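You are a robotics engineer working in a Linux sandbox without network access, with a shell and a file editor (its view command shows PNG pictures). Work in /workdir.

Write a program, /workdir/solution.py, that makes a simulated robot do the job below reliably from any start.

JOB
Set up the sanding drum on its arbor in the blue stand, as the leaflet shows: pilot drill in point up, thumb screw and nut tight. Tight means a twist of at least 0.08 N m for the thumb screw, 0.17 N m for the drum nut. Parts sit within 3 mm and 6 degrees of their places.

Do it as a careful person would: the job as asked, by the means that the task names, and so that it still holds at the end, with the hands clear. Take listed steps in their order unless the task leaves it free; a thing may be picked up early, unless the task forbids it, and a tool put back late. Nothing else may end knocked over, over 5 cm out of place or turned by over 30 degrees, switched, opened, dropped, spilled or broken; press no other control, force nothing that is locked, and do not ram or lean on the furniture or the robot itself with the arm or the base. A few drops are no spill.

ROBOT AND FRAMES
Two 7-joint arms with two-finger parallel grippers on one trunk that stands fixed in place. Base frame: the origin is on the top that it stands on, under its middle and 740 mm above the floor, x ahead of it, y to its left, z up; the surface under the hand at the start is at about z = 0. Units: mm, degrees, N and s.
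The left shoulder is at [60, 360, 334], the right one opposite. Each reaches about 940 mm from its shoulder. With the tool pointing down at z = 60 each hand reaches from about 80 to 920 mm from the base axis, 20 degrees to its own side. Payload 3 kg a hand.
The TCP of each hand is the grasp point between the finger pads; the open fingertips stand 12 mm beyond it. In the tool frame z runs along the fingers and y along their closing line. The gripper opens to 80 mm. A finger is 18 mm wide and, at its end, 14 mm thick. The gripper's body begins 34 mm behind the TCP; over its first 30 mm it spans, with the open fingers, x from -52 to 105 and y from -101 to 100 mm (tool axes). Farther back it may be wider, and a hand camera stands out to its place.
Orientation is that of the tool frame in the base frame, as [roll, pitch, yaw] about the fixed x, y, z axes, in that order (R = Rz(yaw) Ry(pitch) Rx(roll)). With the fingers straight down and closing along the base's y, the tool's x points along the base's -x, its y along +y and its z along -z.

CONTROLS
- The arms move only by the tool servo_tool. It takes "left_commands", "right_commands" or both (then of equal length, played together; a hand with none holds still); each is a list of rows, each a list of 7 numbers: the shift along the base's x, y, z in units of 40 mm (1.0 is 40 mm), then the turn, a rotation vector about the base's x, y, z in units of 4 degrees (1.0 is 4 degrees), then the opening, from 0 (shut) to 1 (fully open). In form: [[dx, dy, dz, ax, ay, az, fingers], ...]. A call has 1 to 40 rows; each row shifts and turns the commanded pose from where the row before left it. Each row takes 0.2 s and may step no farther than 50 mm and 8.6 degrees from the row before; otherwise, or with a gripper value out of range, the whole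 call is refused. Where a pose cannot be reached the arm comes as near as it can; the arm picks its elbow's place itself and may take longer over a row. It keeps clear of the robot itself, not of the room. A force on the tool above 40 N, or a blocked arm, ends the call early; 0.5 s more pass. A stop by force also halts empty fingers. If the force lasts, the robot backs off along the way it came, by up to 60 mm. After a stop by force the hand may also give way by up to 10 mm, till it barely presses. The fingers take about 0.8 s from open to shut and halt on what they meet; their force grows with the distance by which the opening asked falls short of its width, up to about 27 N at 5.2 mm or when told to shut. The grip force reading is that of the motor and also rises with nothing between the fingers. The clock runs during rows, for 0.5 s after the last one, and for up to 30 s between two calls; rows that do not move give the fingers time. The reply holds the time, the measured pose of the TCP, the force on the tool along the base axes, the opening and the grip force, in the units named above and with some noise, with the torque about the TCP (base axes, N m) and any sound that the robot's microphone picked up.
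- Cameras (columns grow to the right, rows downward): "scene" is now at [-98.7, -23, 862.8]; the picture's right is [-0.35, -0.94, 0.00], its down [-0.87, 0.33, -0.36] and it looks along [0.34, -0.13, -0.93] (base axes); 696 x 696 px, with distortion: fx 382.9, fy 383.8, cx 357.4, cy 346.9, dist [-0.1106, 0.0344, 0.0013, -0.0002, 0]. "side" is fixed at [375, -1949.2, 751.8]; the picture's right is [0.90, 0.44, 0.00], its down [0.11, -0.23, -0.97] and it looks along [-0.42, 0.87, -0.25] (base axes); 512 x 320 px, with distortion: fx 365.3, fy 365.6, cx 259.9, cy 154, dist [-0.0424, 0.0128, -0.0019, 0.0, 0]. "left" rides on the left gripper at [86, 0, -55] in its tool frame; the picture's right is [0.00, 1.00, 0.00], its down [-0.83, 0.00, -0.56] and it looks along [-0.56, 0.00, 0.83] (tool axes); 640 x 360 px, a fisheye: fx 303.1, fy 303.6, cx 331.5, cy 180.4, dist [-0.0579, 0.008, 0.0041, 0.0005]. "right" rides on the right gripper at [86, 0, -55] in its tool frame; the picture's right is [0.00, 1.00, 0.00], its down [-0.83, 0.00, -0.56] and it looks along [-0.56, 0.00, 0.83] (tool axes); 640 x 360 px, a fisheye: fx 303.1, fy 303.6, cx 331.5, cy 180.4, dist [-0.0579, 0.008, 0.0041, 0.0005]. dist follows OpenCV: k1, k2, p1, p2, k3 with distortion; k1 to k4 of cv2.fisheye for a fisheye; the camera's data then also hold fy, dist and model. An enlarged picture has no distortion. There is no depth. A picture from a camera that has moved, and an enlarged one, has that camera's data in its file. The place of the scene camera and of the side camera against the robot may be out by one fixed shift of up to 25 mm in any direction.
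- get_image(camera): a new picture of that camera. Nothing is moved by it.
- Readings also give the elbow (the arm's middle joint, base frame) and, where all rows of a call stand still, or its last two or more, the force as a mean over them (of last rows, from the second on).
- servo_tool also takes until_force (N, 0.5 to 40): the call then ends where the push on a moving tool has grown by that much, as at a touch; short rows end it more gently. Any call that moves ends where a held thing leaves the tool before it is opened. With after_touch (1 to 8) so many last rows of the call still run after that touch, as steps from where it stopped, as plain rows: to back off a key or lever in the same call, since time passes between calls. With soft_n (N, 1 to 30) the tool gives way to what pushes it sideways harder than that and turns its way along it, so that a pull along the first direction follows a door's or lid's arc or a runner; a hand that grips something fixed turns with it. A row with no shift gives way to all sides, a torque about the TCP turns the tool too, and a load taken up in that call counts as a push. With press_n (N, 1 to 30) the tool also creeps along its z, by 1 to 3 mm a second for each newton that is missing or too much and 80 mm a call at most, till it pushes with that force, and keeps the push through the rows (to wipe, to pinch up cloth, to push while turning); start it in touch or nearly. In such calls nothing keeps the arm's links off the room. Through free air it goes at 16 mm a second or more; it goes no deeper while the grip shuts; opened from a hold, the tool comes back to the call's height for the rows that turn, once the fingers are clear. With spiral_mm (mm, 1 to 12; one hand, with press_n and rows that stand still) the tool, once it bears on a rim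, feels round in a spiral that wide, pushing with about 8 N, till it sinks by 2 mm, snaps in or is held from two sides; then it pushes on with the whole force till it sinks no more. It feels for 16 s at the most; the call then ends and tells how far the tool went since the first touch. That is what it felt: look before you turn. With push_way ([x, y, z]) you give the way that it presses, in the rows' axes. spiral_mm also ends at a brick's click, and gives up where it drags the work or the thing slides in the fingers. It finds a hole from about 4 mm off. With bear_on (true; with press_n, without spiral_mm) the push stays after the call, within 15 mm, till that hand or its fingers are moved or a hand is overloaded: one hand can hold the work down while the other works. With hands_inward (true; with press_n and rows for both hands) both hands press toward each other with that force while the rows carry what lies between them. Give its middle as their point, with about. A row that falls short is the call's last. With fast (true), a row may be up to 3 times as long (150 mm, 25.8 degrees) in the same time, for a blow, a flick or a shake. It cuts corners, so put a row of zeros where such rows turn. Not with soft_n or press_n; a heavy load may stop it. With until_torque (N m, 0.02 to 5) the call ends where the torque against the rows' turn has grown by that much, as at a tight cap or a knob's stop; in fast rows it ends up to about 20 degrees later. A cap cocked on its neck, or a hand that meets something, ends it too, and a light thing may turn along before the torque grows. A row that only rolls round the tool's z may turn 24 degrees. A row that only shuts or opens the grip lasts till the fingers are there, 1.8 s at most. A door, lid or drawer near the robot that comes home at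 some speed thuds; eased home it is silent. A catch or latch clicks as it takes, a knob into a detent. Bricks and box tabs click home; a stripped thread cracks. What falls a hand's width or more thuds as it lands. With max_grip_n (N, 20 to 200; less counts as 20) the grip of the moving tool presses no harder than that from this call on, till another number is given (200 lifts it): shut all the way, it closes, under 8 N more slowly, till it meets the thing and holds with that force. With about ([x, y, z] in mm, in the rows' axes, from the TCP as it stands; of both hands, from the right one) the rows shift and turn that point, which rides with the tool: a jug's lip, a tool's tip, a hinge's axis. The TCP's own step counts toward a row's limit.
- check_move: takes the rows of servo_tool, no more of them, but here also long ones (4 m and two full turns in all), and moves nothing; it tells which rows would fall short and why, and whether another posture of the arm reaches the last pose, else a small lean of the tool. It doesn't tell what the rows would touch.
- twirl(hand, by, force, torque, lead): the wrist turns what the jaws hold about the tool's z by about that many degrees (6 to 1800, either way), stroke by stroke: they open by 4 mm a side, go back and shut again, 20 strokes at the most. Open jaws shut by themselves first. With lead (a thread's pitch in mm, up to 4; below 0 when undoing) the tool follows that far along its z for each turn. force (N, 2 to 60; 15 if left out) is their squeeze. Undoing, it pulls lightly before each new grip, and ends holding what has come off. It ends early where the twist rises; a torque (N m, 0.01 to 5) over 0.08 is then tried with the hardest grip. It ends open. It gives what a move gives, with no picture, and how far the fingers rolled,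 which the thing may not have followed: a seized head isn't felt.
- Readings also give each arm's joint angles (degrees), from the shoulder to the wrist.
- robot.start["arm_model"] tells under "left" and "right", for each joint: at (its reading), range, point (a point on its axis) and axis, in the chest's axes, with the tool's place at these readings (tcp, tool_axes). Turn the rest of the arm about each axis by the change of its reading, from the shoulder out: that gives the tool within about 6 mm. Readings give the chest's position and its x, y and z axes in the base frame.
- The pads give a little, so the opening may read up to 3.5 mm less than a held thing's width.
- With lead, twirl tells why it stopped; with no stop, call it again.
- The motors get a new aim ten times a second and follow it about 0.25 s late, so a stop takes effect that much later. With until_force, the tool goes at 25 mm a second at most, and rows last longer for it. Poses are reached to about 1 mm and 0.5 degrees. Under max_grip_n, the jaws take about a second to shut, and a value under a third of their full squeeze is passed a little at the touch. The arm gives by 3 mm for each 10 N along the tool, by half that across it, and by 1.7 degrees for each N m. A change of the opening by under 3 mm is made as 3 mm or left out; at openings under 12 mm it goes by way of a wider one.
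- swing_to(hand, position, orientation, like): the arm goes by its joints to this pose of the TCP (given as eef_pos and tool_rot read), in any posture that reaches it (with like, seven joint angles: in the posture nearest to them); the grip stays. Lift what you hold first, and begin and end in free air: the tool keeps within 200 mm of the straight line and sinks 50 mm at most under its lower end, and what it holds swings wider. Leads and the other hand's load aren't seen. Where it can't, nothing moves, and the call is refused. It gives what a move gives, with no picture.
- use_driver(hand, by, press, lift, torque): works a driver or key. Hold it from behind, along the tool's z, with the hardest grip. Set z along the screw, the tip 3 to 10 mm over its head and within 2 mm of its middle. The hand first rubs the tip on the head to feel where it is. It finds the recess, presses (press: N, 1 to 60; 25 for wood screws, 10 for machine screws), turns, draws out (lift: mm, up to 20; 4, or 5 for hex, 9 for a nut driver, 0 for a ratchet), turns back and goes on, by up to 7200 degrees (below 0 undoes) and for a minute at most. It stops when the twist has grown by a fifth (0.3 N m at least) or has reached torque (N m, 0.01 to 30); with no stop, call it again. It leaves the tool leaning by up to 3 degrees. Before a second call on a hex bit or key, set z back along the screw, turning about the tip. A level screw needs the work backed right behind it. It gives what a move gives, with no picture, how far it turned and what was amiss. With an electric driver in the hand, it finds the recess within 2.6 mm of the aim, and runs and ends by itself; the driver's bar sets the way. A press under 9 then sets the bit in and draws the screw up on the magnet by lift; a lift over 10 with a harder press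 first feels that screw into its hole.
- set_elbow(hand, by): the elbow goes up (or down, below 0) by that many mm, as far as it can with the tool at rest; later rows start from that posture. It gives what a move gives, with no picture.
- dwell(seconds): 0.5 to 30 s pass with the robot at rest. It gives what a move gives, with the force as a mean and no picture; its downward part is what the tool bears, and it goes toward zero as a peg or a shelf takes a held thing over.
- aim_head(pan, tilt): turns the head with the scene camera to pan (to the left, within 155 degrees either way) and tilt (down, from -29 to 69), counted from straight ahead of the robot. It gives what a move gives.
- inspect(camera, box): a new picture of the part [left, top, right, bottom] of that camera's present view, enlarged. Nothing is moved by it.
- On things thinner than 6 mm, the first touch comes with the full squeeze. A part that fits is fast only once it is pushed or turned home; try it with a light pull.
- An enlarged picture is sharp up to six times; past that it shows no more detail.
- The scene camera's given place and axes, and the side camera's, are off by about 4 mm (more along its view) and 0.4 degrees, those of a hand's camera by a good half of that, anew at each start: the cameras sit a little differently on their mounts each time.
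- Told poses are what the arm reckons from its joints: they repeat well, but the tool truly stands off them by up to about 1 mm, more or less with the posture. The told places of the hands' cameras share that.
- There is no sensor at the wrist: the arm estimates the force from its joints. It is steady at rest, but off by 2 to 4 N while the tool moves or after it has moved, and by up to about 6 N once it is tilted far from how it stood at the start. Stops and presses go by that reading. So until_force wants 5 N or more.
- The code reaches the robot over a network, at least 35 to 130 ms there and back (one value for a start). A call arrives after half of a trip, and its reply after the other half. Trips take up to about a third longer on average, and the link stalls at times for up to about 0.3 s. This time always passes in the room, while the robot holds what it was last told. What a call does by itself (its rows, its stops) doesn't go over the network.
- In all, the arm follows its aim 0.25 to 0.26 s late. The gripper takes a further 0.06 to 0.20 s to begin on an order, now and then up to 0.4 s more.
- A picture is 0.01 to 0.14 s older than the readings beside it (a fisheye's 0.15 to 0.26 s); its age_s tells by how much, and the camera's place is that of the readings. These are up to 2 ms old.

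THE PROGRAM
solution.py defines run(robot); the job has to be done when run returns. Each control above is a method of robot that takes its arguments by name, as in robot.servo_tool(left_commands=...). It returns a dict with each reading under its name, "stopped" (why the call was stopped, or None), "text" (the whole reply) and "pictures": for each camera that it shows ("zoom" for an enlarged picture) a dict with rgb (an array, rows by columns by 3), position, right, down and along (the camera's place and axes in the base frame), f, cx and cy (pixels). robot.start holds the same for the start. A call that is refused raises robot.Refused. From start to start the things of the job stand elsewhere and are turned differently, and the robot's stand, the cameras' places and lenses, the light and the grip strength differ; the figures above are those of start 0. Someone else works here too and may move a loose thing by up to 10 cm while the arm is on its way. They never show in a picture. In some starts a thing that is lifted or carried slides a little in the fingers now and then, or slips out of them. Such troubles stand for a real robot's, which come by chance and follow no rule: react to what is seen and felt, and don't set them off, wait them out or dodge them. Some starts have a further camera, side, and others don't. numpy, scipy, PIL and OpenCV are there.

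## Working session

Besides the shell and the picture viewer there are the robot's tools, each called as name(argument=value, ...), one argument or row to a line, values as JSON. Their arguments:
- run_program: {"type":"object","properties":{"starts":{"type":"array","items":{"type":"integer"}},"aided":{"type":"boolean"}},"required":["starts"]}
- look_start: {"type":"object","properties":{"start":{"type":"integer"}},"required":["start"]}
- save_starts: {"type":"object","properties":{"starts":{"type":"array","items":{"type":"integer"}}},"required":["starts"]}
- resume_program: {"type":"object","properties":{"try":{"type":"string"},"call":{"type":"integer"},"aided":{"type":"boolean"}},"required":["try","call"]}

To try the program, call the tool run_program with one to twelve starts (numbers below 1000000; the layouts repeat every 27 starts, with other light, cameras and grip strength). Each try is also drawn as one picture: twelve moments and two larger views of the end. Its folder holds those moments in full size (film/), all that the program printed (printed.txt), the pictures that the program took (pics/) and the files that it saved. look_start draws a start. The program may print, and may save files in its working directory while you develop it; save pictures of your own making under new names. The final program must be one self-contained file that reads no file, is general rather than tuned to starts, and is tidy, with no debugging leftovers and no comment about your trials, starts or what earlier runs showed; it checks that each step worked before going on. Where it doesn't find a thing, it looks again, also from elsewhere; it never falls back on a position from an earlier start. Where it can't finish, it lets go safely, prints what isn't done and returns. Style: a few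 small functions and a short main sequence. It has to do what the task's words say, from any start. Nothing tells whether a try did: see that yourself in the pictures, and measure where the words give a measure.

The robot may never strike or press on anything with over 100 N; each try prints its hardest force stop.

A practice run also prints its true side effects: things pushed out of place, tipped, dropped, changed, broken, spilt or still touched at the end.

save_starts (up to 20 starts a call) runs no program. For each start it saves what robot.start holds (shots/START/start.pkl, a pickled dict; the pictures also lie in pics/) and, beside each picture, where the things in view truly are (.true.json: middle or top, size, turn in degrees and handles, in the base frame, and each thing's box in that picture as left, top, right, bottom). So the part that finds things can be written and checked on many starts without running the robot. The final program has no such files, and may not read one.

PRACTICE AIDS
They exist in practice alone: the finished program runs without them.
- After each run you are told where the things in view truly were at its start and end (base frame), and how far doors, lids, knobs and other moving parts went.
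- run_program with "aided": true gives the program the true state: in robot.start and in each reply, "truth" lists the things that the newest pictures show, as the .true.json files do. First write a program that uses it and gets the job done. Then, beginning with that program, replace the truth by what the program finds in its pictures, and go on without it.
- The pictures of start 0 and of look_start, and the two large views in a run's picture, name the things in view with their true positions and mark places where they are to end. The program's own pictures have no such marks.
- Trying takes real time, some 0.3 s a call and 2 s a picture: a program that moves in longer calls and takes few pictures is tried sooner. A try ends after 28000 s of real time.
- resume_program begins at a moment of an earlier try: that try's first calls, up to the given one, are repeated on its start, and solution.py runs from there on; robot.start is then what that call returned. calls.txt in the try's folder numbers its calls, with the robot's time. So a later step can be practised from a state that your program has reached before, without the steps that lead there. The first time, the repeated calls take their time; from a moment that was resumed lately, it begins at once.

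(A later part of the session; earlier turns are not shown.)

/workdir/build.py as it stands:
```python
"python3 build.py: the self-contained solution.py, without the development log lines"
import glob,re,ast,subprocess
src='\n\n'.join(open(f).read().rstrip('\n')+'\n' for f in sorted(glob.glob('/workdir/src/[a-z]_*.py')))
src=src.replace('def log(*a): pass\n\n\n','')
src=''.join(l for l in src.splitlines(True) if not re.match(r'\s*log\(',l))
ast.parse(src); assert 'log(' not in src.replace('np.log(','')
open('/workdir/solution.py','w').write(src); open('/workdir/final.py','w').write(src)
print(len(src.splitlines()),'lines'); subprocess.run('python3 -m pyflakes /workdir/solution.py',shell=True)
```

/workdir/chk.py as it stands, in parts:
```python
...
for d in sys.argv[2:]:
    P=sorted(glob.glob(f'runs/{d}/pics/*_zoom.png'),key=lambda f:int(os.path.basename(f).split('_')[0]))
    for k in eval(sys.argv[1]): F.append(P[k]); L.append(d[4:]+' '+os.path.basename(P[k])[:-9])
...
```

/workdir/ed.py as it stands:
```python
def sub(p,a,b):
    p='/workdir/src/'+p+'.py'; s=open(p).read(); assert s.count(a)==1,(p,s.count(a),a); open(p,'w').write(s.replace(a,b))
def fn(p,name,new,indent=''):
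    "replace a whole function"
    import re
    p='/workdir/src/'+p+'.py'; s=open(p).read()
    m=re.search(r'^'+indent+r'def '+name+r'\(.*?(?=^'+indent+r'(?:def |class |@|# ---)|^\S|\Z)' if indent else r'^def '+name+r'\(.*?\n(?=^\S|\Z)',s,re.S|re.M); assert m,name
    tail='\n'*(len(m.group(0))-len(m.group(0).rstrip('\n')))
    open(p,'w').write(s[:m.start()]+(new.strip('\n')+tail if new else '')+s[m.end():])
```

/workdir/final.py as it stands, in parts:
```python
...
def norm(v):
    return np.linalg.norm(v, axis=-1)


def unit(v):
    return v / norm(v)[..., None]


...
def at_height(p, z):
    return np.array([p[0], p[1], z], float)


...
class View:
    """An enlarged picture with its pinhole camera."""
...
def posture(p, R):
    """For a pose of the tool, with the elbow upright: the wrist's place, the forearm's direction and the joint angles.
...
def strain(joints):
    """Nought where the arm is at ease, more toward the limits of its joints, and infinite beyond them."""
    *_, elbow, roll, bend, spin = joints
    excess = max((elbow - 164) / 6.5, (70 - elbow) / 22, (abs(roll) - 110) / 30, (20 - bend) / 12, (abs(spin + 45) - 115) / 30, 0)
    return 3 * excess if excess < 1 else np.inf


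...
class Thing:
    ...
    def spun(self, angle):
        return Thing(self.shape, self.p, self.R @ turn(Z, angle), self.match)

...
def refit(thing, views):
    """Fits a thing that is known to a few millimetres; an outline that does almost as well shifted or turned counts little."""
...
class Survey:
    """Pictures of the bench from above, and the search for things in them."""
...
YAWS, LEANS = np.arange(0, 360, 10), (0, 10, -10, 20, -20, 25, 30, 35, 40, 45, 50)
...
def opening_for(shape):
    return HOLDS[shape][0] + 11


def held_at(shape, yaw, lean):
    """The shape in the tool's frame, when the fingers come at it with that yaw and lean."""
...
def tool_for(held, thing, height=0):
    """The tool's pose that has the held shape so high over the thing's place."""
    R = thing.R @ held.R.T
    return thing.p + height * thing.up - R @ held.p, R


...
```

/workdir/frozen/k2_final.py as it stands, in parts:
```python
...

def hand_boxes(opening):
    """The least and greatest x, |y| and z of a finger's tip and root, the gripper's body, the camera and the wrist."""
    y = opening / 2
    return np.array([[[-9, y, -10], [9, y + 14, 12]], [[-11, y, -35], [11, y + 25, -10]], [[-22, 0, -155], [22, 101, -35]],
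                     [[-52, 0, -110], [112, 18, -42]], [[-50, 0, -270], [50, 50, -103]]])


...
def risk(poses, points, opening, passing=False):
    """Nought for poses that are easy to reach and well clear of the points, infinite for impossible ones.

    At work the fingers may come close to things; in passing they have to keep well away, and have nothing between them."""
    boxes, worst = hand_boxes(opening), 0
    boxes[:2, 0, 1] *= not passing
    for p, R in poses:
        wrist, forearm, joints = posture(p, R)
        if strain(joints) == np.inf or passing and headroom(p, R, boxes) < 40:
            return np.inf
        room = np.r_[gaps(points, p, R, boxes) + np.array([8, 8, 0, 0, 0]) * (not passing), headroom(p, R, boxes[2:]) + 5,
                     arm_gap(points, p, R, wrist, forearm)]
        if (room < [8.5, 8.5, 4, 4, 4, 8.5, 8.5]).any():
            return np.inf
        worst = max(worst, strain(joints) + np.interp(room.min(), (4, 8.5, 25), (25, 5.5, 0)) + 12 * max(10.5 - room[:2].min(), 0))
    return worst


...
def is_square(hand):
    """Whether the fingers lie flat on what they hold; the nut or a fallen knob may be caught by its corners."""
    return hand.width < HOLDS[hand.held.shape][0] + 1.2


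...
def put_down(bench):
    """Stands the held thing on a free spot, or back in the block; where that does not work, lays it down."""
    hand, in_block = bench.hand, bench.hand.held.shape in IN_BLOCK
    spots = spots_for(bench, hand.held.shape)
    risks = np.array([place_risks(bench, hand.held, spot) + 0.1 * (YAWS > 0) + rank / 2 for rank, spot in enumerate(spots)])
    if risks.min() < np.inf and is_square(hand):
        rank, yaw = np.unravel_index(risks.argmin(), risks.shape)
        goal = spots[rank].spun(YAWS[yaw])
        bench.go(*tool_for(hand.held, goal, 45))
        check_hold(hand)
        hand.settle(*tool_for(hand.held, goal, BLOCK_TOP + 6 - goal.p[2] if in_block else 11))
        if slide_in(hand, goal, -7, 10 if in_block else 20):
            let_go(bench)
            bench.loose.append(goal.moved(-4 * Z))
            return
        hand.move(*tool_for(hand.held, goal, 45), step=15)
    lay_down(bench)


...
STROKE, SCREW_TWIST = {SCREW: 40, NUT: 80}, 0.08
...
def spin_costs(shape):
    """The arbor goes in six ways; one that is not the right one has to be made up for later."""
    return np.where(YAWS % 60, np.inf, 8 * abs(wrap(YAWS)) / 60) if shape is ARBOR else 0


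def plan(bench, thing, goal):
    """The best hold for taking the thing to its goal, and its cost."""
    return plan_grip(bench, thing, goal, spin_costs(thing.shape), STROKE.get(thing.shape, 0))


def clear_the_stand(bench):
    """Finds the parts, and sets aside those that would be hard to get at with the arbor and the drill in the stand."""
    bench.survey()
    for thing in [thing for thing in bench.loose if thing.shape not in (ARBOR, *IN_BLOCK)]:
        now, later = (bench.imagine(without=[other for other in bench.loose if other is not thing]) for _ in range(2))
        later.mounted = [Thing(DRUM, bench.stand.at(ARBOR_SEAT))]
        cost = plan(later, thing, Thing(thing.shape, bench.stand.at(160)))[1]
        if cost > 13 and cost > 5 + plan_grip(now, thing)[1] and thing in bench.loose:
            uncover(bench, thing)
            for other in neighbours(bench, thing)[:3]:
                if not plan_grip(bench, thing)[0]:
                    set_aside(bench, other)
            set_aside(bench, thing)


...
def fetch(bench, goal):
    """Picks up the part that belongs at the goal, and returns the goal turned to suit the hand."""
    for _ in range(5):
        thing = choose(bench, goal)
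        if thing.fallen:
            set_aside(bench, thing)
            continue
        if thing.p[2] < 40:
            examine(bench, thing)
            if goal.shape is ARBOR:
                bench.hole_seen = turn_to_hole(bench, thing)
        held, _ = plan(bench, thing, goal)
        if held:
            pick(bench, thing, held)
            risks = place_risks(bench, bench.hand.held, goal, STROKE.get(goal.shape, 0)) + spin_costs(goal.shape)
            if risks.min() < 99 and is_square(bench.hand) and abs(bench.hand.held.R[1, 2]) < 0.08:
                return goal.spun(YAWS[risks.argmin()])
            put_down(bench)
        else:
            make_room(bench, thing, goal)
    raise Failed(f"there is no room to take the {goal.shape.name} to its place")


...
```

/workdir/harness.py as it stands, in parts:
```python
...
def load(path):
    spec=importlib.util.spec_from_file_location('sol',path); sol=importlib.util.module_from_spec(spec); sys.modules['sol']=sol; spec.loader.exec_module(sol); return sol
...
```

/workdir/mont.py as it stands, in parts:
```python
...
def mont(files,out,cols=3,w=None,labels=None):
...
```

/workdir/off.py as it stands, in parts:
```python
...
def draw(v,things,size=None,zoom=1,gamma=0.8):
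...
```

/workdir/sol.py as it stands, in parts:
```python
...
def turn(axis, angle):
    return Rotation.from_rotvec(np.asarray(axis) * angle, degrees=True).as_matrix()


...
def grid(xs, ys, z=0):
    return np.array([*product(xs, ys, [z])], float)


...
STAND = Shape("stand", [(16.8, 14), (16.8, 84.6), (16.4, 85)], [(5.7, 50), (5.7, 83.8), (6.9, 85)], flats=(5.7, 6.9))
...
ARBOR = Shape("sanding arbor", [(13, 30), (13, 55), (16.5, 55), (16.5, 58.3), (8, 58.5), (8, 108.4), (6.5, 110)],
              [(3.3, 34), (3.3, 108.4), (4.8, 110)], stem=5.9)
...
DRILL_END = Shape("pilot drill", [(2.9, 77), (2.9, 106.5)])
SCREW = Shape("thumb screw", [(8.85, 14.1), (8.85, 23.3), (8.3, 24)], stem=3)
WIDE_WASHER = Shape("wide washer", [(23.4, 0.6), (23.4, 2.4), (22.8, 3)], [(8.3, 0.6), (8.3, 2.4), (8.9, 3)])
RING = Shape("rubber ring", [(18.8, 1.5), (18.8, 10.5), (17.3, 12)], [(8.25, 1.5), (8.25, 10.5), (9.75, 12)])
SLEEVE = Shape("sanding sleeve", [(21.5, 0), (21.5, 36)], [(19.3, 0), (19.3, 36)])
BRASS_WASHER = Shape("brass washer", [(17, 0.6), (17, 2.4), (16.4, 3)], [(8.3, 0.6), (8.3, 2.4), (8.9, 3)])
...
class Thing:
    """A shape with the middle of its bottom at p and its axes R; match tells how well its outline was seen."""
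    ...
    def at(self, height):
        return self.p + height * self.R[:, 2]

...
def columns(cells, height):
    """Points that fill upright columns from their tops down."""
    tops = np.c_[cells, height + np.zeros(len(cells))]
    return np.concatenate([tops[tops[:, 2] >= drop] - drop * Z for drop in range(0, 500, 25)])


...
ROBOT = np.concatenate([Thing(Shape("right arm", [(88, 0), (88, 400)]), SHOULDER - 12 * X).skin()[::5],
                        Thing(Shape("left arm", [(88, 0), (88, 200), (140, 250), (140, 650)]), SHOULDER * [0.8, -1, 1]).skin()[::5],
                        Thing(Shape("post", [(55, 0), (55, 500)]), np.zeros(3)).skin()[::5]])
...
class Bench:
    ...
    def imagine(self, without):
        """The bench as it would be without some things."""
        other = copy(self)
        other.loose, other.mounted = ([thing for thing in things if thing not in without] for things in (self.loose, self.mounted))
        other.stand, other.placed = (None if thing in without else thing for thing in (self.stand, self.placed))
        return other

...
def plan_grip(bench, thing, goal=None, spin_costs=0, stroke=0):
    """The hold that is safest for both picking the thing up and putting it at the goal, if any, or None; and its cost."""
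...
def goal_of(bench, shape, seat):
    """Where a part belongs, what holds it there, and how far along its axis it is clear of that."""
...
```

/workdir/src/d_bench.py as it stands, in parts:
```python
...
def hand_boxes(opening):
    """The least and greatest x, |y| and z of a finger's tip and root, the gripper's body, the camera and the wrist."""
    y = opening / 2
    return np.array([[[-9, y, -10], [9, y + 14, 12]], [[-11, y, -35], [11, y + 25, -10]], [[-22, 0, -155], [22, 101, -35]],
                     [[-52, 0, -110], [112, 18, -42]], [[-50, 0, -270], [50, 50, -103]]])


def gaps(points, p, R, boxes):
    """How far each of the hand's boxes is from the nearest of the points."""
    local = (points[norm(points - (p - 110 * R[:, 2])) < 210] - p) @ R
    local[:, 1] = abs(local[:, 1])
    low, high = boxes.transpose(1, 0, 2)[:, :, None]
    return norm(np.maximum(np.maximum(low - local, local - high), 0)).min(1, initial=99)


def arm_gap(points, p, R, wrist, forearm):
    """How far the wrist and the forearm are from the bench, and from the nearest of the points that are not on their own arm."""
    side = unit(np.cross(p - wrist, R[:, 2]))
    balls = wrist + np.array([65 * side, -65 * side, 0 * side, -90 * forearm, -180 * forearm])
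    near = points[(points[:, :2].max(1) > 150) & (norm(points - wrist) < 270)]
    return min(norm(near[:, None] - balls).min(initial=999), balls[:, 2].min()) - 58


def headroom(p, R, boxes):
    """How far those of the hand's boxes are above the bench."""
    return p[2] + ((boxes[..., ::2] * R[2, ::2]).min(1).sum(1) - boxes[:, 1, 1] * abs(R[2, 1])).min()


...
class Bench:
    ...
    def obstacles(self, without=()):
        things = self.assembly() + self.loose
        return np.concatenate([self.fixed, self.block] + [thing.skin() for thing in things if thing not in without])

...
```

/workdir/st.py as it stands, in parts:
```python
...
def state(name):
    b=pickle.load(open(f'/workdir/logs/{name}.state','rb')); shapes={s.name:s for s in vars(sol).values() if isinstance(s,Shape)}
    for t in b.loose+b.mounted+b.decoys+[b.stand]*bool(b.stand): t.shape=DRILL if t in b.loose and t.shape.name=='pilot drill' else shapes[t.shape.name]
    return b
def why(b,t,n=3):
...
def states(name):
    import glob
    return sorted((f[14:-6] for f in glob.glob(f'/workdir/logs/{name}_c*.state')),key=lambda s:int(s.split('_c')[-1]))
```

run_program(
  starts=[113,115,116,117,118,120,121],
)

```text
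start 113: the program ran to its end; ended at 1151 s after 595 calls; force stops 1, the hardest at 40 N; side effects: none; picture: runs/059_start113/film.png
truly, at the start (base frame, mm): sanding arbor middle [148.0, 57.0, 55.0], turned -18.0 degrees; pilot drill middle [305.0, 60.0, 59.0], turned 90.0 degrees; wide washer middle [432.0, 137.0, 14.0], turned 97.0 degrees; rubber ring middle [480.0, -93.0, 6.0], turned -51.0 degrees; rubber ring middle [333.0, -344.0, 6.0], turned -149.0 degrees; rubber ring middle [401.0, -378.0, 6.0], turned 25.0 degrees; sanding sleeve middle [490.0, -186.0, 18.0], turned -8.0 degrees; brass washer middle [398.0, -241.0, 2.0], turned -85.0 degrees; thumb screw middle [305.0, 10.0, 34.0], turned 90.0 degrees; drum nut middle [344.0, -267.0, 6.0], turned -74.0 degrees; leaflet middle [639.0, -135.0, 133.0], turned -90.0 degrees; spur plate middle [442.0, 290.0, 14.0], turned -90.0 degrees; inner plate middle [355.0, 290.0, 14.0], turned -90.0 degrees
truly, at the end (base frame, mm): sanding arbor middle [355.0, -135.0, 110.0], turned -92.0 degrees; pilot drill middle [355.0, -135.0, 144.0], turned 99.0 degrees; wide washer middle [355.0, -135.0, 116.0], turned 94.0 degrees; rubber ring middle [355.0, -135.0, 147.0], turned -55.0 degrees; rubber ring middle [355.0, -135.0, 123.0], turned 31.0 degrees; sanding sleeve middle [355.0, -135.0, 135.0], turned -17.0 degrees; brass washer middle [355.0, -135.0, 154.0], turned -88.0 degrees; thumb screw middle [355.0, -151.0, 97.0], turned -2.0 degrees; drum nut middle [355.0, -135.0, 161.0], turned -82.0 degrees; pin link middle [265.0, 760.0, 29.0], turned -90.0 degrees; chain roller middle [250.0, 621.0, 13.0], turned 90.0 degrees; leaflet middle [639.0, -135.0, 133.0], turned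 -90.0 degrees
The sanding drum is set up.

start 115: the program ran to its end; ended at 1507 s after 781 calls; force stops 0; side effects: none; picture: runs/059_start115/film.png
truly, at the start (base frame, mm): sanding arbor middle [331.0, -81.0, 55.0], turned 160.0 degrees; pilot drill middle [205.0, 10.0, 59.0], turned 90.0 degrees; wide washer middle [301.0, 96.0, 8.0], turned 82.0 degrees; rubber ring middle [287.0, -266.0, 6.0], turned -37.0 degrees; rubber ring middle [269.0, -359.0, 6.0], turned -89.0 degrees; rubber ring middle [197.0, -346.0, 6.0], turned 131.0 degrees; sanding sleeve middle [389.0, -437.0, 18.0], turned 27.0 degrees; drum nut middle [318.0, -361.0, 6.0], turned 174.0 degrees; leaflet middle [540.0, -178.0, 133.0], turned -90.0 degrees
truly, at the end (base frame, mm): sanding arbor middle [255.0, -185.0, 110.0], turned -89.0 degrees; wide washer middle [255.0, -185.0, 115.0], turned 162.0 degrees; rubber ring middle [255.0, -185.0, 147.0], turned -13.0 degrees; rubber ring middle [255.0, -185.0, 123.0], turned -36.0 degrees; rubber ring middle [255.0, -184.0, 135.0], turned 133.0 degrees; sanding sleeve middle [255.0, -185.0, 135.0], turned 44.0 degrees; brass washer middle [255.0, -184.0, 154.0], turned 161.0 degrees; thumb screw middle [255.0, -200.0, 97.0], turned 1.0 degrees; drum nut middle [255.0, -185.0, 161.0], turned -137.0 degrees; leaflet middle [540.0, -178.0, 133.0], turned -90.0 degrees
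Trying again: the brass washer has moved
Trying again: stopped in row 4 (right hand): the held thing left the tool; the commanded pose is now the measured one
Trying again: stopped in row 6 (right hand): the held thing left the tool; the commanded pose is now the measured one
The sanding drum is set up.

start 116: the program ran to its end; ended at 1570 s after 798 calls; force stops 1, the hardest at 40 N; side effects: none; picture: runs/059_start116/film.png
truly, at the start (base frame, mm): sanding arbor middle [624.0, 167.0, 55.0], turned 149.0 degrees; pilot drill middle [305.0, 110.0, 59.0], turned 90.0 degrees; wide washer middle [499.0, 157.0, 2.0], turned 71.0 degrees; rubber ring middle [419.0, -242.0, 6.0], turned -155.0 degrees; rubber ring middle [333.0, -197.0, 6.0], turned -164.0 degrees; sanding sleeve middle [404.0, -354.0, 18.0], turned 84.0 degrees; brass washer middle [408.0, -261.0, 10.0], turned -75.0 degrees; thumb screw middle [305.0, 60.0, 34.0], turned 90.0 degrees; drum nut middle [464.0, -88.0, 6.0], turned 15.0 degrees; leaflet middle [640.0, -106.0, 133.0], turned -92.0 degrees; spur plate middle [442.0, 340.0, 14.0], turned -90.0 degrees; inner plate middle [355.0, 340.0, 14.0], turned -90.0 degrees; lock collar middle [465.0, 467.0, 6.0], turned 90.0 degrees; leaflet middle [639.0, 575.0, 133.0], turned -90.0 degrees
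truly, at the end (base frame, mm): sanding arbor middle [355.0, -85.0, 110.0], turned -91.0 degrees; pilot drill middle [355.0, -85.0, 144.0], turned 111.0 degrees; wide washer middle [356.0, -85.0, 115.0], turned 55.0 degrees; rubber ring middle [355.0, -85.0, 147.0], turned -150.0 degrees; rubber ring middle [356.0, -85.0, 135.0], turned 175.0 degrees; sanding sleeve middle [355.0, -85.0, 135.0], turned 87.0 degrees; brass washer middle [355.0, -85.0, 154.0], turned 29.0 degrees; thumb screw middle [355.0, -101.0, 97.0], turned -1.0 degrees; drum nut middle [355.0, -85.0, 161.0], turned 35.0 degrees; pin link middle [265.0, 810.0, 29.0], turned -90.0 degrees; chain roller middle [250.0, 671.0, 13.0], turned 90.0 degrees; chain roller middle [250.0, 607.0, 13.0], turned 90.0 degrees
Trying again: stopped in row 5 (right hand): the held thing left the tool; the commanded pose is now the measured one
Trying again: the wide washer has moved
Trying again: stopped in row 5 (right hand): the held thing left the tool; the commanded pose is now the measured one
Trying again: the brass washer is not between the fingers
The sanding drum is set up.

start 117: the program ran to its end; ended at 1265 s after 658 calls; force stops 1, the hardest at 40 N; side effects: none; picture: runs/059_start117/film.png
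truly, at the start (base frame, mm): sanding arbor middle [410.0, -42.0, 55.0], turned -28.0 degrees; pilot drill middle [255.0, 110.0, 59.0], turned 90.0 degrees; wide washer middle [478.0, 144.0, 2.0], turned 71.0 degrees; rubber ring middle [224.0, -38.0, 6.0], turned -124.0 degrees; rubber ring middle [253.0, -170.0, 6.0], turned 77.0 degrees; rubber ring middle [388.0, -292.0, 6.0], turned -116.0 degrees; sanding sleeve middle [254.0, -319.0, 18.0], turned -95.0 degrees; brass washer middle [367.0, 239.0, 2.0], turned 158.0 degrees; thumb screw middle [255.0, 60.0, 34.0], turned 90.0 degrees; drum nut middle [213.0, -103.0, 6.0], turned -61.0 degrees; leaflet middle [570.0, -139.0, 133.0], turned -92.0 degrees; spur plate middle [392.0, 340.0, 14.0], turned -90.0 degrees
truly, at the end (base frame, mm): sanding arbor middle [305.0, -85.0, 110.0], turned -90.0 degrees; pilot drill middle [305.0, -85.0, 144.0], turned 96.0 degrees; wide washer middle [306.0, -84.0, 115.0], turned 71.0 degrees; rubber ring middle [305.0, -85.0, 135.0], turned -7.0 degrees; rubber ring middle [305.0, -85.0, 147.0], turned 46.0 degrees; rubber ring middle [305.0, -85.0, 123.0], turned -101.0 degrees; sanding sleeve middle [305.0, -84.0, 135.0], turned -99.0 degrees; brass washer middle [305.0, -85.0, 154.0], turned 154.0 degrees; thumb screw middle [305.0, -100.0, 97.0], turned 0.0 degrees; drum nut middle [305.0, -85.0, 161.0], turned -113.0 degrees; pin link middle [215.0, 810.0, 29.0], turned -90.0 degrees; leaflet middle [570.0, -139.0, 133.0], turned -92.0 degrees; chain roller middle [200.0, 671.0, 13.0], turned 90.0 degrees; bush link middle [305.0, 810.0, 17.0], turned -90.0 degrees
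The sanding drum is set up.

start 118: the program ran to its end; ended at 1973 s after 725 calls; force stops 0; side effects: none; picture: runs/059_start118/film.png
truly, at the start (base frame, mm): sanding arbor middle [118.0, 80.0, 55.0], turned -55.0 degrees; pilot drill middle [205.0, 110.0, 59.0], turned 90.0 degrees; wide washer middle [354.0, 131.0, 12.0], turned 94.0 degrees; rubber ring middle [348.0, -206.0, 6.0], turned -48.0 degrees; rubber ring middle [347.0, -88.0, 6.0], turned -13.0 degrees; rubber ring middle [67.0, -89.0, 6.0], turned 33.0 degrees; sanding sleeve middle [63.0, -178.0, 18.0], turned -176.0 degrees; brass washer middle [329.0, 0.0, 2.0], turned 115.0 degrees; thumb screw middle [205.0, 60.0, 34.0], turned 90.0 degrees; drum nut middle [157.0, -90.0, 6.0], turned 21.0 degrees; leaflet middle [542.0, -16.0, 133.0], turned -91.0 degrees; spur plate middle [342.0, 340.0, 14.0], turned -90.0 degrees; inner plate middle [255.0, 340.0, 14.0], turned -90.0 degrees; lock collar middle [365.0, 467.0, 6.0], turned 90.0 degrees; leaflet middle [539.0, 575.0, 133.0], turned -90.0 degrees
truly, at the end (base frame, mm): sanding arbor middle [255.0, -85.0, 110.0], turned -90.0 degrees; wide washer middle [196.0, -19.0, 2.0], turned -13.0 degrees; rubber ring middle [348.0, -206.0, 6.0], turned -48.0 degrees; rubber ring middle [347.0, -88.0, 6.0], turned -13.0 degrees; rubber ring middle [385.0, -392.0, 6.0], turned 33.0 degrees; sanding sleeve middle [63.0, -178.0, 18.0], turned -176.0 degrees; brass washer middle [329.0, 0.0, 2.0], turned 115.0 degrees; thumb screw middle [255.0, -101.0, 97.0], turned 179.0 degrees; drum nut middle [481.0, -392.0, 6.0], turned -61.0 degrees; chain roller middle [150.0, 607.0, 13.0], turned 90.0 degrees;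 bush link middle [340.0, 810.0, 17.0], turned -90.0 degrees
Trying again: stopped in row 5 (right hand): the held thing left the tool; the commanded pose is now the measured one
Trying again: the wide washer cannot be gripped
Trying again: the wide washer cannot be gripped
Trying again: the wide washer cannot be gripped
Trying again: the wide washer cannot be gripped
Trying again: the wide washer cannot be gripped
Trying again: the wide washer cannot be gripped
Trying again: the wide washer cannot be gripped
Trying again: the wide washer cannot be gripped
Trying again: the wide washer cannot be gripped
Trying again: the wide washer cannot be gripped
Trying again: the wide washer cannot be gripped
Trying again: the wide washer cannot be gripped
Trying again: the wide washer cannot be gripped
Stopped: the wide washer could not be mounted. Not done: wide washer, rubber ring, rubber ring, rubber ring, sanding sleeve, brass washer, drum nut

start 120: the program ran to its end; ended at 1286 s after 670 calls; force stops 0; side effects: none; picture: runs/059_start120/film.png
truly, at the start (base frame, mm): sanding arbor middle [166.0, -10.0, 55.0], turned 50.0 degrees; pilot drill middle [255.0, 110.0, 59.0], turned 90.0 degrees; wide washer middle [385.0, 121.0, 14.0], turned 83.0 degrees; rubber ring middle [324.0, 16.0, 6.0], turned -154.0 degrees; rubber ring middle [423.0, -186.0, 6.0], turned -43.0 degrees; rubber ring middle [242.0, -298.0, 6.0], turned 78.0 degrees; sanding sleeve middle [198.0, -84.0, 18.0], turned 11.0 degrees; brass washer middle [373.0, -276.0, 2.0], turned 92.0 degrees; thumb screw middle [255.0, 60.0, 34.0], turned 90.0 degrees; drum nut middle [442.0, -50.0, 6.0], turned -51.0 degrees; leaflet middle [589.0, -85.0, 133.0], turned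 -90.0 degrees; spur plate middle [392.0, 340.0, 14.0], turned -90.0 degrees
truly, at the end (base frame, mm): sanding arbor middle [305.0, -85.0, 110.0], turned -90.0 degrees; wide washer middle [305.0, -85.0, 115.0], turned 80.0 degrees; rubber ring middle [305.0, -85.0, 147.0], turned -142.0 degrees; rubber ring middle [305.0, -85.0, 135.0], turned -35.0 degrees; rubber ring middle [305.0, -85.0, 123.0], turned 89.0 degrees; sanding sleeve middle [305.0, -86.0, 135.0], turned 6.0 degrees; brass washer middle [305.0, -85.0, 154.0], turned 146.0 degrees; thumb screw middle [305.0, -101.0, 97.0], turned 0.0 degrees; drum nut middle [305.0, -85.0, 161.0], turned -47.0 degrees; pin link middle [215.0, 810.0, 29.0], turned -90.0 degrees
Trying again: stopped in row 5 (right hand): the held thing left the tool; the commanded pose is now the measured one
The sanding drum is set up.

start 121: the program ran to its end; ended at 2153 s after 1014 calls; force stops 0; side effects: sa sleeve on the floor; picture: runs/059_start121/film.png
truly, at the start (base frame, mm): sanding arbor middle [404.0, -356.0, 55.0], turned -171.0 degrees; pilot drill middle [305.0, -140.0, 59.0], turned 90.0 degrees; wide washer middle [539.0, -104.0, 2.0], turned 55.0 degrees; rubber ring middle [405.0, -545.0, 6.0], turned 34.0 degrees; rubber ring middle [168.0, -626.0, 6.0], turned 126.0 degrees; rubber ring middle [249.0, -266.0, 6.0], turned -16.0 degrees; sanding sleeve middle [313.0, -452.0, 18.0], turned 128.0 degrees; brass washer middle [459.0, -411.0, 2.0], turned 93.0 degrees; thumb screw middle [305.0, -190.0, 34.0], turned 90.0 degrees; drum nut middle [465.0, -355.0, 6.0], turned 76.0 degrees; spur plate middle [442.0, 90.0, 14.0], turned -90.0 degrees; leaflet middle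 [607.0, -434.0, 133.0], turned -87.0 degrees; leaflet middle [639.0, 325.0, 133.0], turned -90.0 degrees; inner plate middle [355.0, 90.0, 14.0], turned -90.0 degrees; lock collar middle [465.0, 217.0, 6.0], turned 90.0 degrees; lock collar middle [465.0, 275.0, 6.0], turned 90.0 degrees
truly, at the end (base frame, mm): sanding arbor middle [355.0, -335.0, 110.0], turned -89.0 degrees; pilot drill middle [355.0, -335.0, 144.0], turned -35.0 degrees; wide washer middle [355.0, -335.0, 116.0], turned 5.0 degrees; rubber ring middle [354.0, -335.0, 123.0], turned 28.0 degrees; rubber ring middle [355.0, -335.0, 135.0], turned 128.0 degrees; rubber ring middle [354.0, -335.0, 147.0], turned -166.0 degrees; sanding sleeve middle [-26.0, -1232.0, -719.0], turned -133.0 degrees; brass washer middle [360.0, -631.0, 2.0], turned 93.0 degrees; thumb screw middle [355.0, -351.0, 97.0], turned -179.0 degrees; drum nut middle [264.0, -607.0, 6.0], turned 115.0 degrees; leaflet middle [607.0, -434.0, 133.0], turned -87.0 degrees
Trying again: stopped in row 5 (right hand): the held thing left the tool; the commanded pose is now the measured one
Trying again: no sanding sleeve was found
Trying again: no sanding sleeve was found
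Trying again: no sanding sleeve was found
Trying again: no sanding sleeve was found
Trying again: no sanding sleeve was found
Trying again: no sanding sleeve was found
Trying again: no sanding sleeve was found
Trying again: no sanding sleeve was found
Trying again: no sanding sleeve was found
Trying again: no sanding sleeve was found
Trying again: no sanding sleeve was found
Trying again: no sanding sleeve was found
Trying again: no sanding sleeve was found
Stopped: the sanding sleeve could not be mounted. Not done: sanding sleeve, brass washer, drum nut
```

```bash
cd /workdir; cat > a.py <<'EOF'
from st import *
import sol
b=state('k1_14_c5') if 0 else state(states('k1_14')[1])
b.tried=[]
b.stand=Thing(STAND,np.array([255.,-85,0]),turn(Z,-90)); b.mounted=[Thing(ARBOR,b.stand.at(55),b.stand.R),Thing(DRILL_END,b.stand.at(89)),goal_of(b.__class__.imagine(b,()),ARBOR,0)[0]][:2]
b.mounted.append(goal_of(b,SCREW,0)[0])
b.block=columns(np.array([205,110.])+np.mgrid[-20:21:5,-70:71:5].reshape(2,-1).T,34)
board=grid(range(-3,194,12),range(-210,211,14)); b.fixed=np.concatenate([ROBOT,columns(np.array([446,-16.])+board[:,:2],np.minimum(2*board[:,0]+10,270))])
b.low=np.zeros((0,3))
w=Thing(WIDE_WASHER,np.array([196.,-19,0]))
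b.loose=[w,Thing(RING,np.array([347.,-88,0])),Thing(SLEEVE,np.array([63.,-178,0])),Thing(BRASS_WASHER,np.array([329.,0,0]))]
pickle.dump(b,open('/tmp/b118.pkl','wb'))
why(b,w,8); print(plan_grip(b,w)[1])
EOF
python3 a.py; P=runs/059_start118/pics; ls $P | grep png | sed 's/_zoom.png//' | sort -n | tail -16 | tr '\n' ' '
```

```text
wide washer [196. -19.   0.] 0.0 n>0 0
    -3.5 20 175 [15. 12.  9. 26.  5. 41.  7.] [ 72.  21.   0. 159. -35.  36. -74.] 0.4 inf
    -3.9 20 170 [18. 11.  6. 20.  5. 41.  9.] [ 73.  20.   0. 158. -34.  37. -70.] 0.4 24.2
    -4.3 20 180 [12. 13. 12. 31.  4. 41.  6.] [ 72.  21.   0. 160. -36.  34. -78.] 0.4 inf
    -4.8 10 310 [30. 26. 20.  4.  4. 49. 19.] [ 67.  21.   0. 160.  17.  32. 102.] 0.4 inf
    -4.8 10 315 [28. 22. 19.  4.  4. 49. 17.] [ 67.  21.   0. 160.  17.  32.  97.] 0.4 inf
    -5.5 20 90 [ 9. 28. 29.  3. 41. 41.  5.] [ 71.  21.   0. 147.  -8.  54. -14.] 0.4 inf
    -5.6 10 320 [27. 20. 18.  3.  3. 49. 14.] [ 67.  21.   0. 159.  18.  33.  92.] 0.4 inf
    -5.8 20 95 [12. 30. 26.  3. 45. 41.  7.] [ 71.  21.   0. 148. -10.  54. -17.] 0.4 inf
29.387985879702125
750 751 753 754 756 757 759 760 762 763 765 766 769 771 773 775 
```

View /workdir/runs/059_start118/film/11_1973s.png

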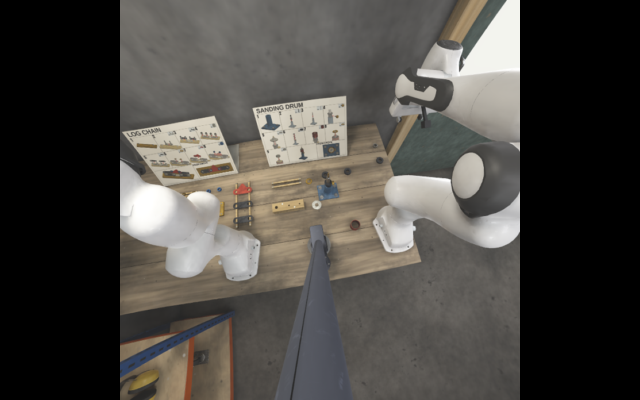

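```bash
cd /workdir && cat > a.py <<'EOF'
from st import *
import time
b=pickle.load(open('/tmp/b118.pkl','rb')); shapes={s.name:s for s in vars(sol).values() if isinstance(s,Shape)}
b.stand.shape=STAND; b.loose=[]
P=b.obstacles(); P=P[norm((P-b.stand.p)[:,:2])<420]
LIM=np.array([8.5,8.5,4,4,4,8.5,8.5])
def margin(t,leans,yaws,shifts=(0,)):
    best=(-99,); B=hand_boxes(opening_for(t.shape))
    for lean in leans:
        h0=held_at(t.shape,0,lean)
        for yaw in yaws:
            p,R=tool_for(h0,t.spun(yaw)); w,f,j=posture(p,R)
            if strain(j)==np.inf or headroom(p,R,B[2:])<5: continue
            a=arm_gap(P,p,R,w,f)
            if a-8.5<best[0]: continue
            for s in shifts:
                r=np.r_[gaps(P,p+s*unit(R[:,0]*[1,1,0]),R,B)+[8,8,0,0,0],99,a]-LIM
                if r.min()>best[0]: best=(r.min(),lean,yaw,int(r.argmin()))
    return best
pts=[(196,-19)]+[tuple(b.stand.p[:2]+r*turn(Z,-a)[0][:2]) for r in(80,105) for a in range(0,360,45)]
for q in pts[int(sys.argv[1])::2]:
    t=Thing(WIDE_WASHER,at_height(q,0)); t0=time.time()
    print(np.round(q),np.round(margin(t,LEANS,range(0,360,5))),np.round(margin(t,range(-45,51,3),range(0,360,3))),round(time.time()-t0),flush=True)
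EOF
(timeout 200 python3 a.py 0 > o1.txt 2>&1 & sleep 2; timeout 200 python3 a.py 1 > o2.txt 2>&1; wait); cat o1.txt o2.txt
```

```text
[196 -19] [  0.  20. 170.   6.] [  1.   9. 315.   3.] 8
[312. -28.] [16. 45. 50.  0.] [ 21. -24. 216.   0.] 7
[198. -28.] [ -0.  20. 165.   6.] [  0.  21. 171.   4.] 8
[ 198. -142.] [-4. 20.  0.  2.] [ -4.  33. 147.   4.] 4
[ 312. -142.] [ 17.  45. 315.   2.] [ 19. -24. 141.   6.] 8
[329. -11.] [ 23. -20. 230.   3.] [24. 30.  9.  0.] 7
[181. -11.] [  9. -10.  85.   2.] [ 9. -9. 84.  2.] 8
[ 181. -159.] [-4. 20. 30.  3.] [ -4. -24. 186.   2.] 3
[ 329. -159.] [ 26. -20. 130.   3.] [ 27. -21. 129.   2.] 7
[335. -85.] [ 6. 35. 35.  0.] [ 6. 36. 33.  3.] 7
[255.  -5.] [  2. -20. 255.   2.] [  3. -18. 255.   2.] 7
[175. -85.] [ 14. -10.   0.   3.] [ 15. -12.   0.   3.] 6
[ 255. -165.] [  4.  45. 295.   0.] [  5.  45. 294.   0.] 5
[360. -85.] [ 14.  25. 330.   2.] [ 15.  24. 330.   2.] 7
[255.  20.] [ 9. 45. 10.  2.] [ 9. 45. 12.  0.] 7
[150. -85.] [ 16.  10. 140.   4.] [27.  3.  6.  3.] 5
[ 255. -190.] [ 23.  45. 300.   0.] [ 25.  45. 297.   0.] 3
```

```bash
cd /workdir && cat > /tmp/e.py <<'EOF'
from ed import *
sub('d_bench','''        if (room < [8.5, 8.5, 4, 4, 4, 8.5, 8.5]).any():
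            return np.inf
        worst = max(worst, strain(joints) + np.interp(room.min(), (4, 8.5, 25), (25, 5.5, 0)) + 12 * max(10.5 - room[:2].min(), 0))
''','''        if (room < LEAST_ROOM).any():
            return np.inf
        lack = (SAFE_ROOM - room).max()
        tightness = np.interp(room.min(), (4, 8.5, 25), (25, 5.5, 0)) + 12 * max(10.5 - room[:2].min(), 0)
        worst = max(worst, strain(joints) + tightness + (LAST_RESORT + 10 * lack) * (lack > 0))
''')
sub('d_bench','''

def hand_boxes(opening):''','''
# The room needed by each of the hand's boxes, over the bench and round the arm, and the risk of making do with less than is safe.
SAFE_ROOM, LEAST_ROOM, LAST_RESORT = np.array([8.5, 8.5, 4, 4, 4, 8.5, 8.5]), np.array([8.5, 8.5, 0.5, 0.5, 0.5, 8.5, 3]), 100


def hand_boxes(opening):''')
sub('e_handling','if risks.min() < np.inf and is_square(hand):','if risks.min() < LAST_RESORT and is_square(hand):')
fn('f_steps','plan','''
def plan(bench, thing, goal):
    """The best safe hold for taking the thing to its goal, or None; and its cost."""
    held, cost = plan_grip(bench, thing, goal, spin_costs(thing.shape), STROKE.get(thing.shape, 0))
    return (held, cost) if cost < LAST_RESORT else (None, np.inf)
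''')
sub('f_steps','if not plan_grip(bench, thing)[0]:','if plan_grip(bench, thing)[1] > LAST_RESORT:')
sub('f_steps','if risks.min() < 99 and is_square','if risks.min() < LAST_RESORT and is_square')
EOF
PYTHONPATH=$PYTHONPATH:/workdir python3 /tmp/e.py; cat > a.py <<'EOF'
from st import *
import time
b=pickle.load(open('/tmp/b118.pkl','rb')); b.stand.shape=STAND; b.loose=[]
for d in ((0,0,0),(1.5,-1.5,0),(3,-3,0),(0,-5,0)):
    w=Thing(WIDE_WASHER,np.array([196.,-19,0])+d); b.loose=[w]; t0=time.time(); h,c=plan_grip(b,w)
    if h:
        p,R=tool_for(h,w); P=b.obstacles([w]); wr,f,j=posture(p,R); print(d,round(c),gaps(P,p,R,hand_boxes(58)).round(1),round(arm_gap(P,p,R,wr,f),1),round(time.time()-t0))
    else: print(d,None)
print(plan(b,w,goal_of(b,WIDE_WASHER,58.5)[0]))
EOF
python3 a.py; python3 build.py; python3 lint.py; diff frozen/k2_final.py solution.py
```

```text
(0, 0, 0) 29 [ 9.9  3.1  6.3 20.3  4.6] 8.9 4
(1.5, -1.5, 0) 30 [10.9  4.1  6.1 13.   4.2] 9.2 4
(3, -3, 0) 126 [ 9.3  5.8  6.1 11.9  5.9] 8.1 4
(0, -5, 0) 26 [ 9.6  8.   6.3 15.3  5.5] 8.9 4
(Thing(shape=<sol.Shape object at 0x7fd72a6b6c50>, p=array([-7.1 , -0.  , 13.12]), R=array([[ 0.93, -0.16,  0.34],
       [-0.17, -0.98,  0.  ],
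       [ 0.34, -0.06, -0.94]]), match=0.0), np.float64(25.627914405076815))
1640 lines
undefined set() longest 140
672a673,675
> # The room needed by each of the hand's boxes, over the bench and round the arm, and the risk of making do with less than is safe.
> SAFE_ROOM, LEAST_ROOM, LAST_RESORT = np.array([8.5, 8.5, 4, 4, 4, 8.5, 8.5]), np.array([8.5, 8.5, 0.5, 0.5, 0.5, 8.5, 3]), 100
> 
714c717
<         if (room < [8.5, 8.5, 4, 4, 4, 8.5, 8.5]).any():
---
>         if (room < LEAST_ROOM).any():
716c719,721
<         worst = max(worst, strain(joints) + np.interp(room.min(), (4, 8.5, 25), (25, 5.5, 0)) + 12 * max(10.5 - room[:2].min(), 0))
---
>         lack = (SAFE_ROOM - room).max()
>         tightness = np.interp(room.min(), (4, 8.5, 25), (25, 5.5, 0)) + 12 * max(10.5 - room[:2].min(), 0)
>         worst = max(worst, strain(joints) + tightness + (LAST_RESORT + 10 * lack) * (lack > 0))
1229c1234
<     if risks.min() < np.inf and is_square(hand):
---
>     if risks.min() < LAST_RESORT and is_square(hand):
1339,1340c1344,1346
<     """The best hold for taking the thing to its goal, and its cost."""
<     return plan_grip(bench, thing, goal, spin_costs(thing.shape), STROKE.get(thing.shape, 0))
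---
>     """The best safe hold for taking the thing to its goal, or None; and its cost."""
>     held, cost = plan_grip(bench, thing, goal, spin_costs(thing.shape), STROKE.get(thing.shape, 0))
>     return (held, cost) if cost < LAST_RESORT else (None, np.inf)
1353c1359
<                 if not plan_grip(bench, thing)[0]:
---
>                 if plan_grip(bench, thing)[1] > LAST_RESORT:
1410c1416
<             if risks.min() < 99 and is_square(bench.hand) and abs(bench.hand.held.R[1, 2]) < 0.08:
---
>             if risks.min() < LAST_RESORT and is_square(bench.hand) and abs(bench.hand.held.R[1, 2]) < 0.08:
python3.13: No module named pyflakes
```

```bash
cd /workdir && cat runs/059_start118/pics/771_zoom.json | tr -d ' \n' | cut -c1-400; echo; cat > a.py <<'EOF'
from st import *
import json,glob,os
def load(n,d='runs/059_start118/pics'):
    j=json.load(open(f'{d}/{n:03d}_zoom.json')); j['rgb']=cv2.imread(f'{d}/{n:03d}_zoom.png')[...,::-1].copy(); return View(j,np.eye(3),np.zeros(6))
b=pickle.load(open('/tmp/b118.pkl','rb')); b.stand.shape=STAND; b.loose=[]
V=[load(n) for n in (750,751,753,754,756,757,759,760,762,763,765,766)]
s=Survey(V); low,tall=s.obstacles(); old=b.fixed; b.low=low; b.fixed=np.concatenate([ROBOT,tall])
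print('tall x min by y',[(y,tall[abs(tall[:,1]-y)<20,0].min().round()) for y in range(-400,301,100)])
E=[load(n) for n in (769,771,773,775)]
w=Thing(WIDE_WASHER,np.array([196.,-19,0]))
for vs in (E[:2],E[2:]):
    t=refit(w,vs); print(t.p,t.tilt,t.match)
b.loose=[w]; print(plan_grip(b,w)[1])
mont([draw(v,[w]) for v in E],'v/a.png',4,300)
EOF
python3 a.py
```

```text
{"position":[224.1,60.4,207.8],"right":[-0.9419,0.336,0.0042],"down":[0.3297,0.9264,-0.1821],"along":[-0.0651,-0.1701,-0.9832],"f":1751.6,"cx":326.2,"cy":694.3,"age_s":0.209}

tall x min by y [(-400, np.float64(720.0)), (-300, np.float64(720.0)), (-200, np.float64(448.0)), (-100, np.float64(448.0)), (0, np.float64(448.0)), (100, np.float64(448.0)), (200, np.float64(448.0)), (300, np.float64(720.0))]
[197.76 -20.83   0.85] 0.3116964979672447 0.8214754254451919
[197.72 -20.59   0.77] 0.254528697477176 0.8150579881450254
29.387985879702125
```

View /workdir/v/a.png

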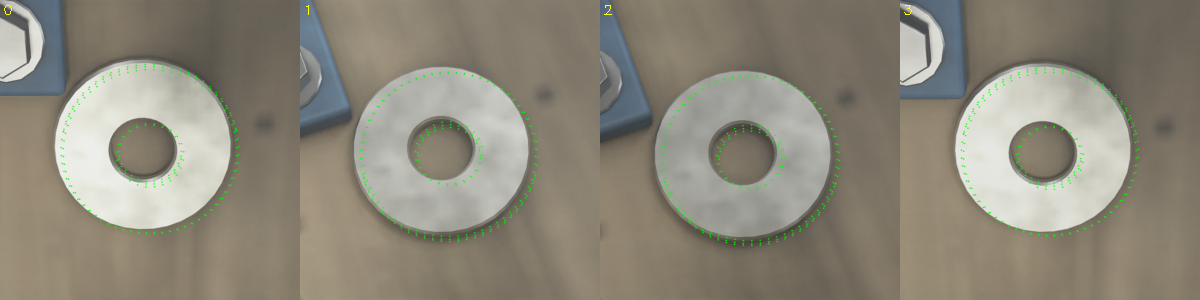

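```bash
cd /workdir && cat > a.py <<'EOF'
from st import *
b=pickle.load(open('/tmp/b118.pkl','rb')); b.stand.shape=STAND; rest=b.loose[1:]
for q in ((197.7,-20.7),(198.5,-20),(197,-22),(199,-22),(200,-25)):
    w=Thing(WIDE_WASHER,at_height(q,0)); b.loose=[w]+rest; print(q,round(plan_grip(b,w)[1]) if plan_grip(b,w)[0] else None)
EOF
python3 a.py; python3 -c "import solution"; rm -rf src_k3; cp -r src src_k3; cp solution.py frozen/k3_final.py
```

```text
(197.7, -20.7) 29
(198.5, -20) 26
(197, -22) 124
(199, -22) 126
(200, -25) 132
```

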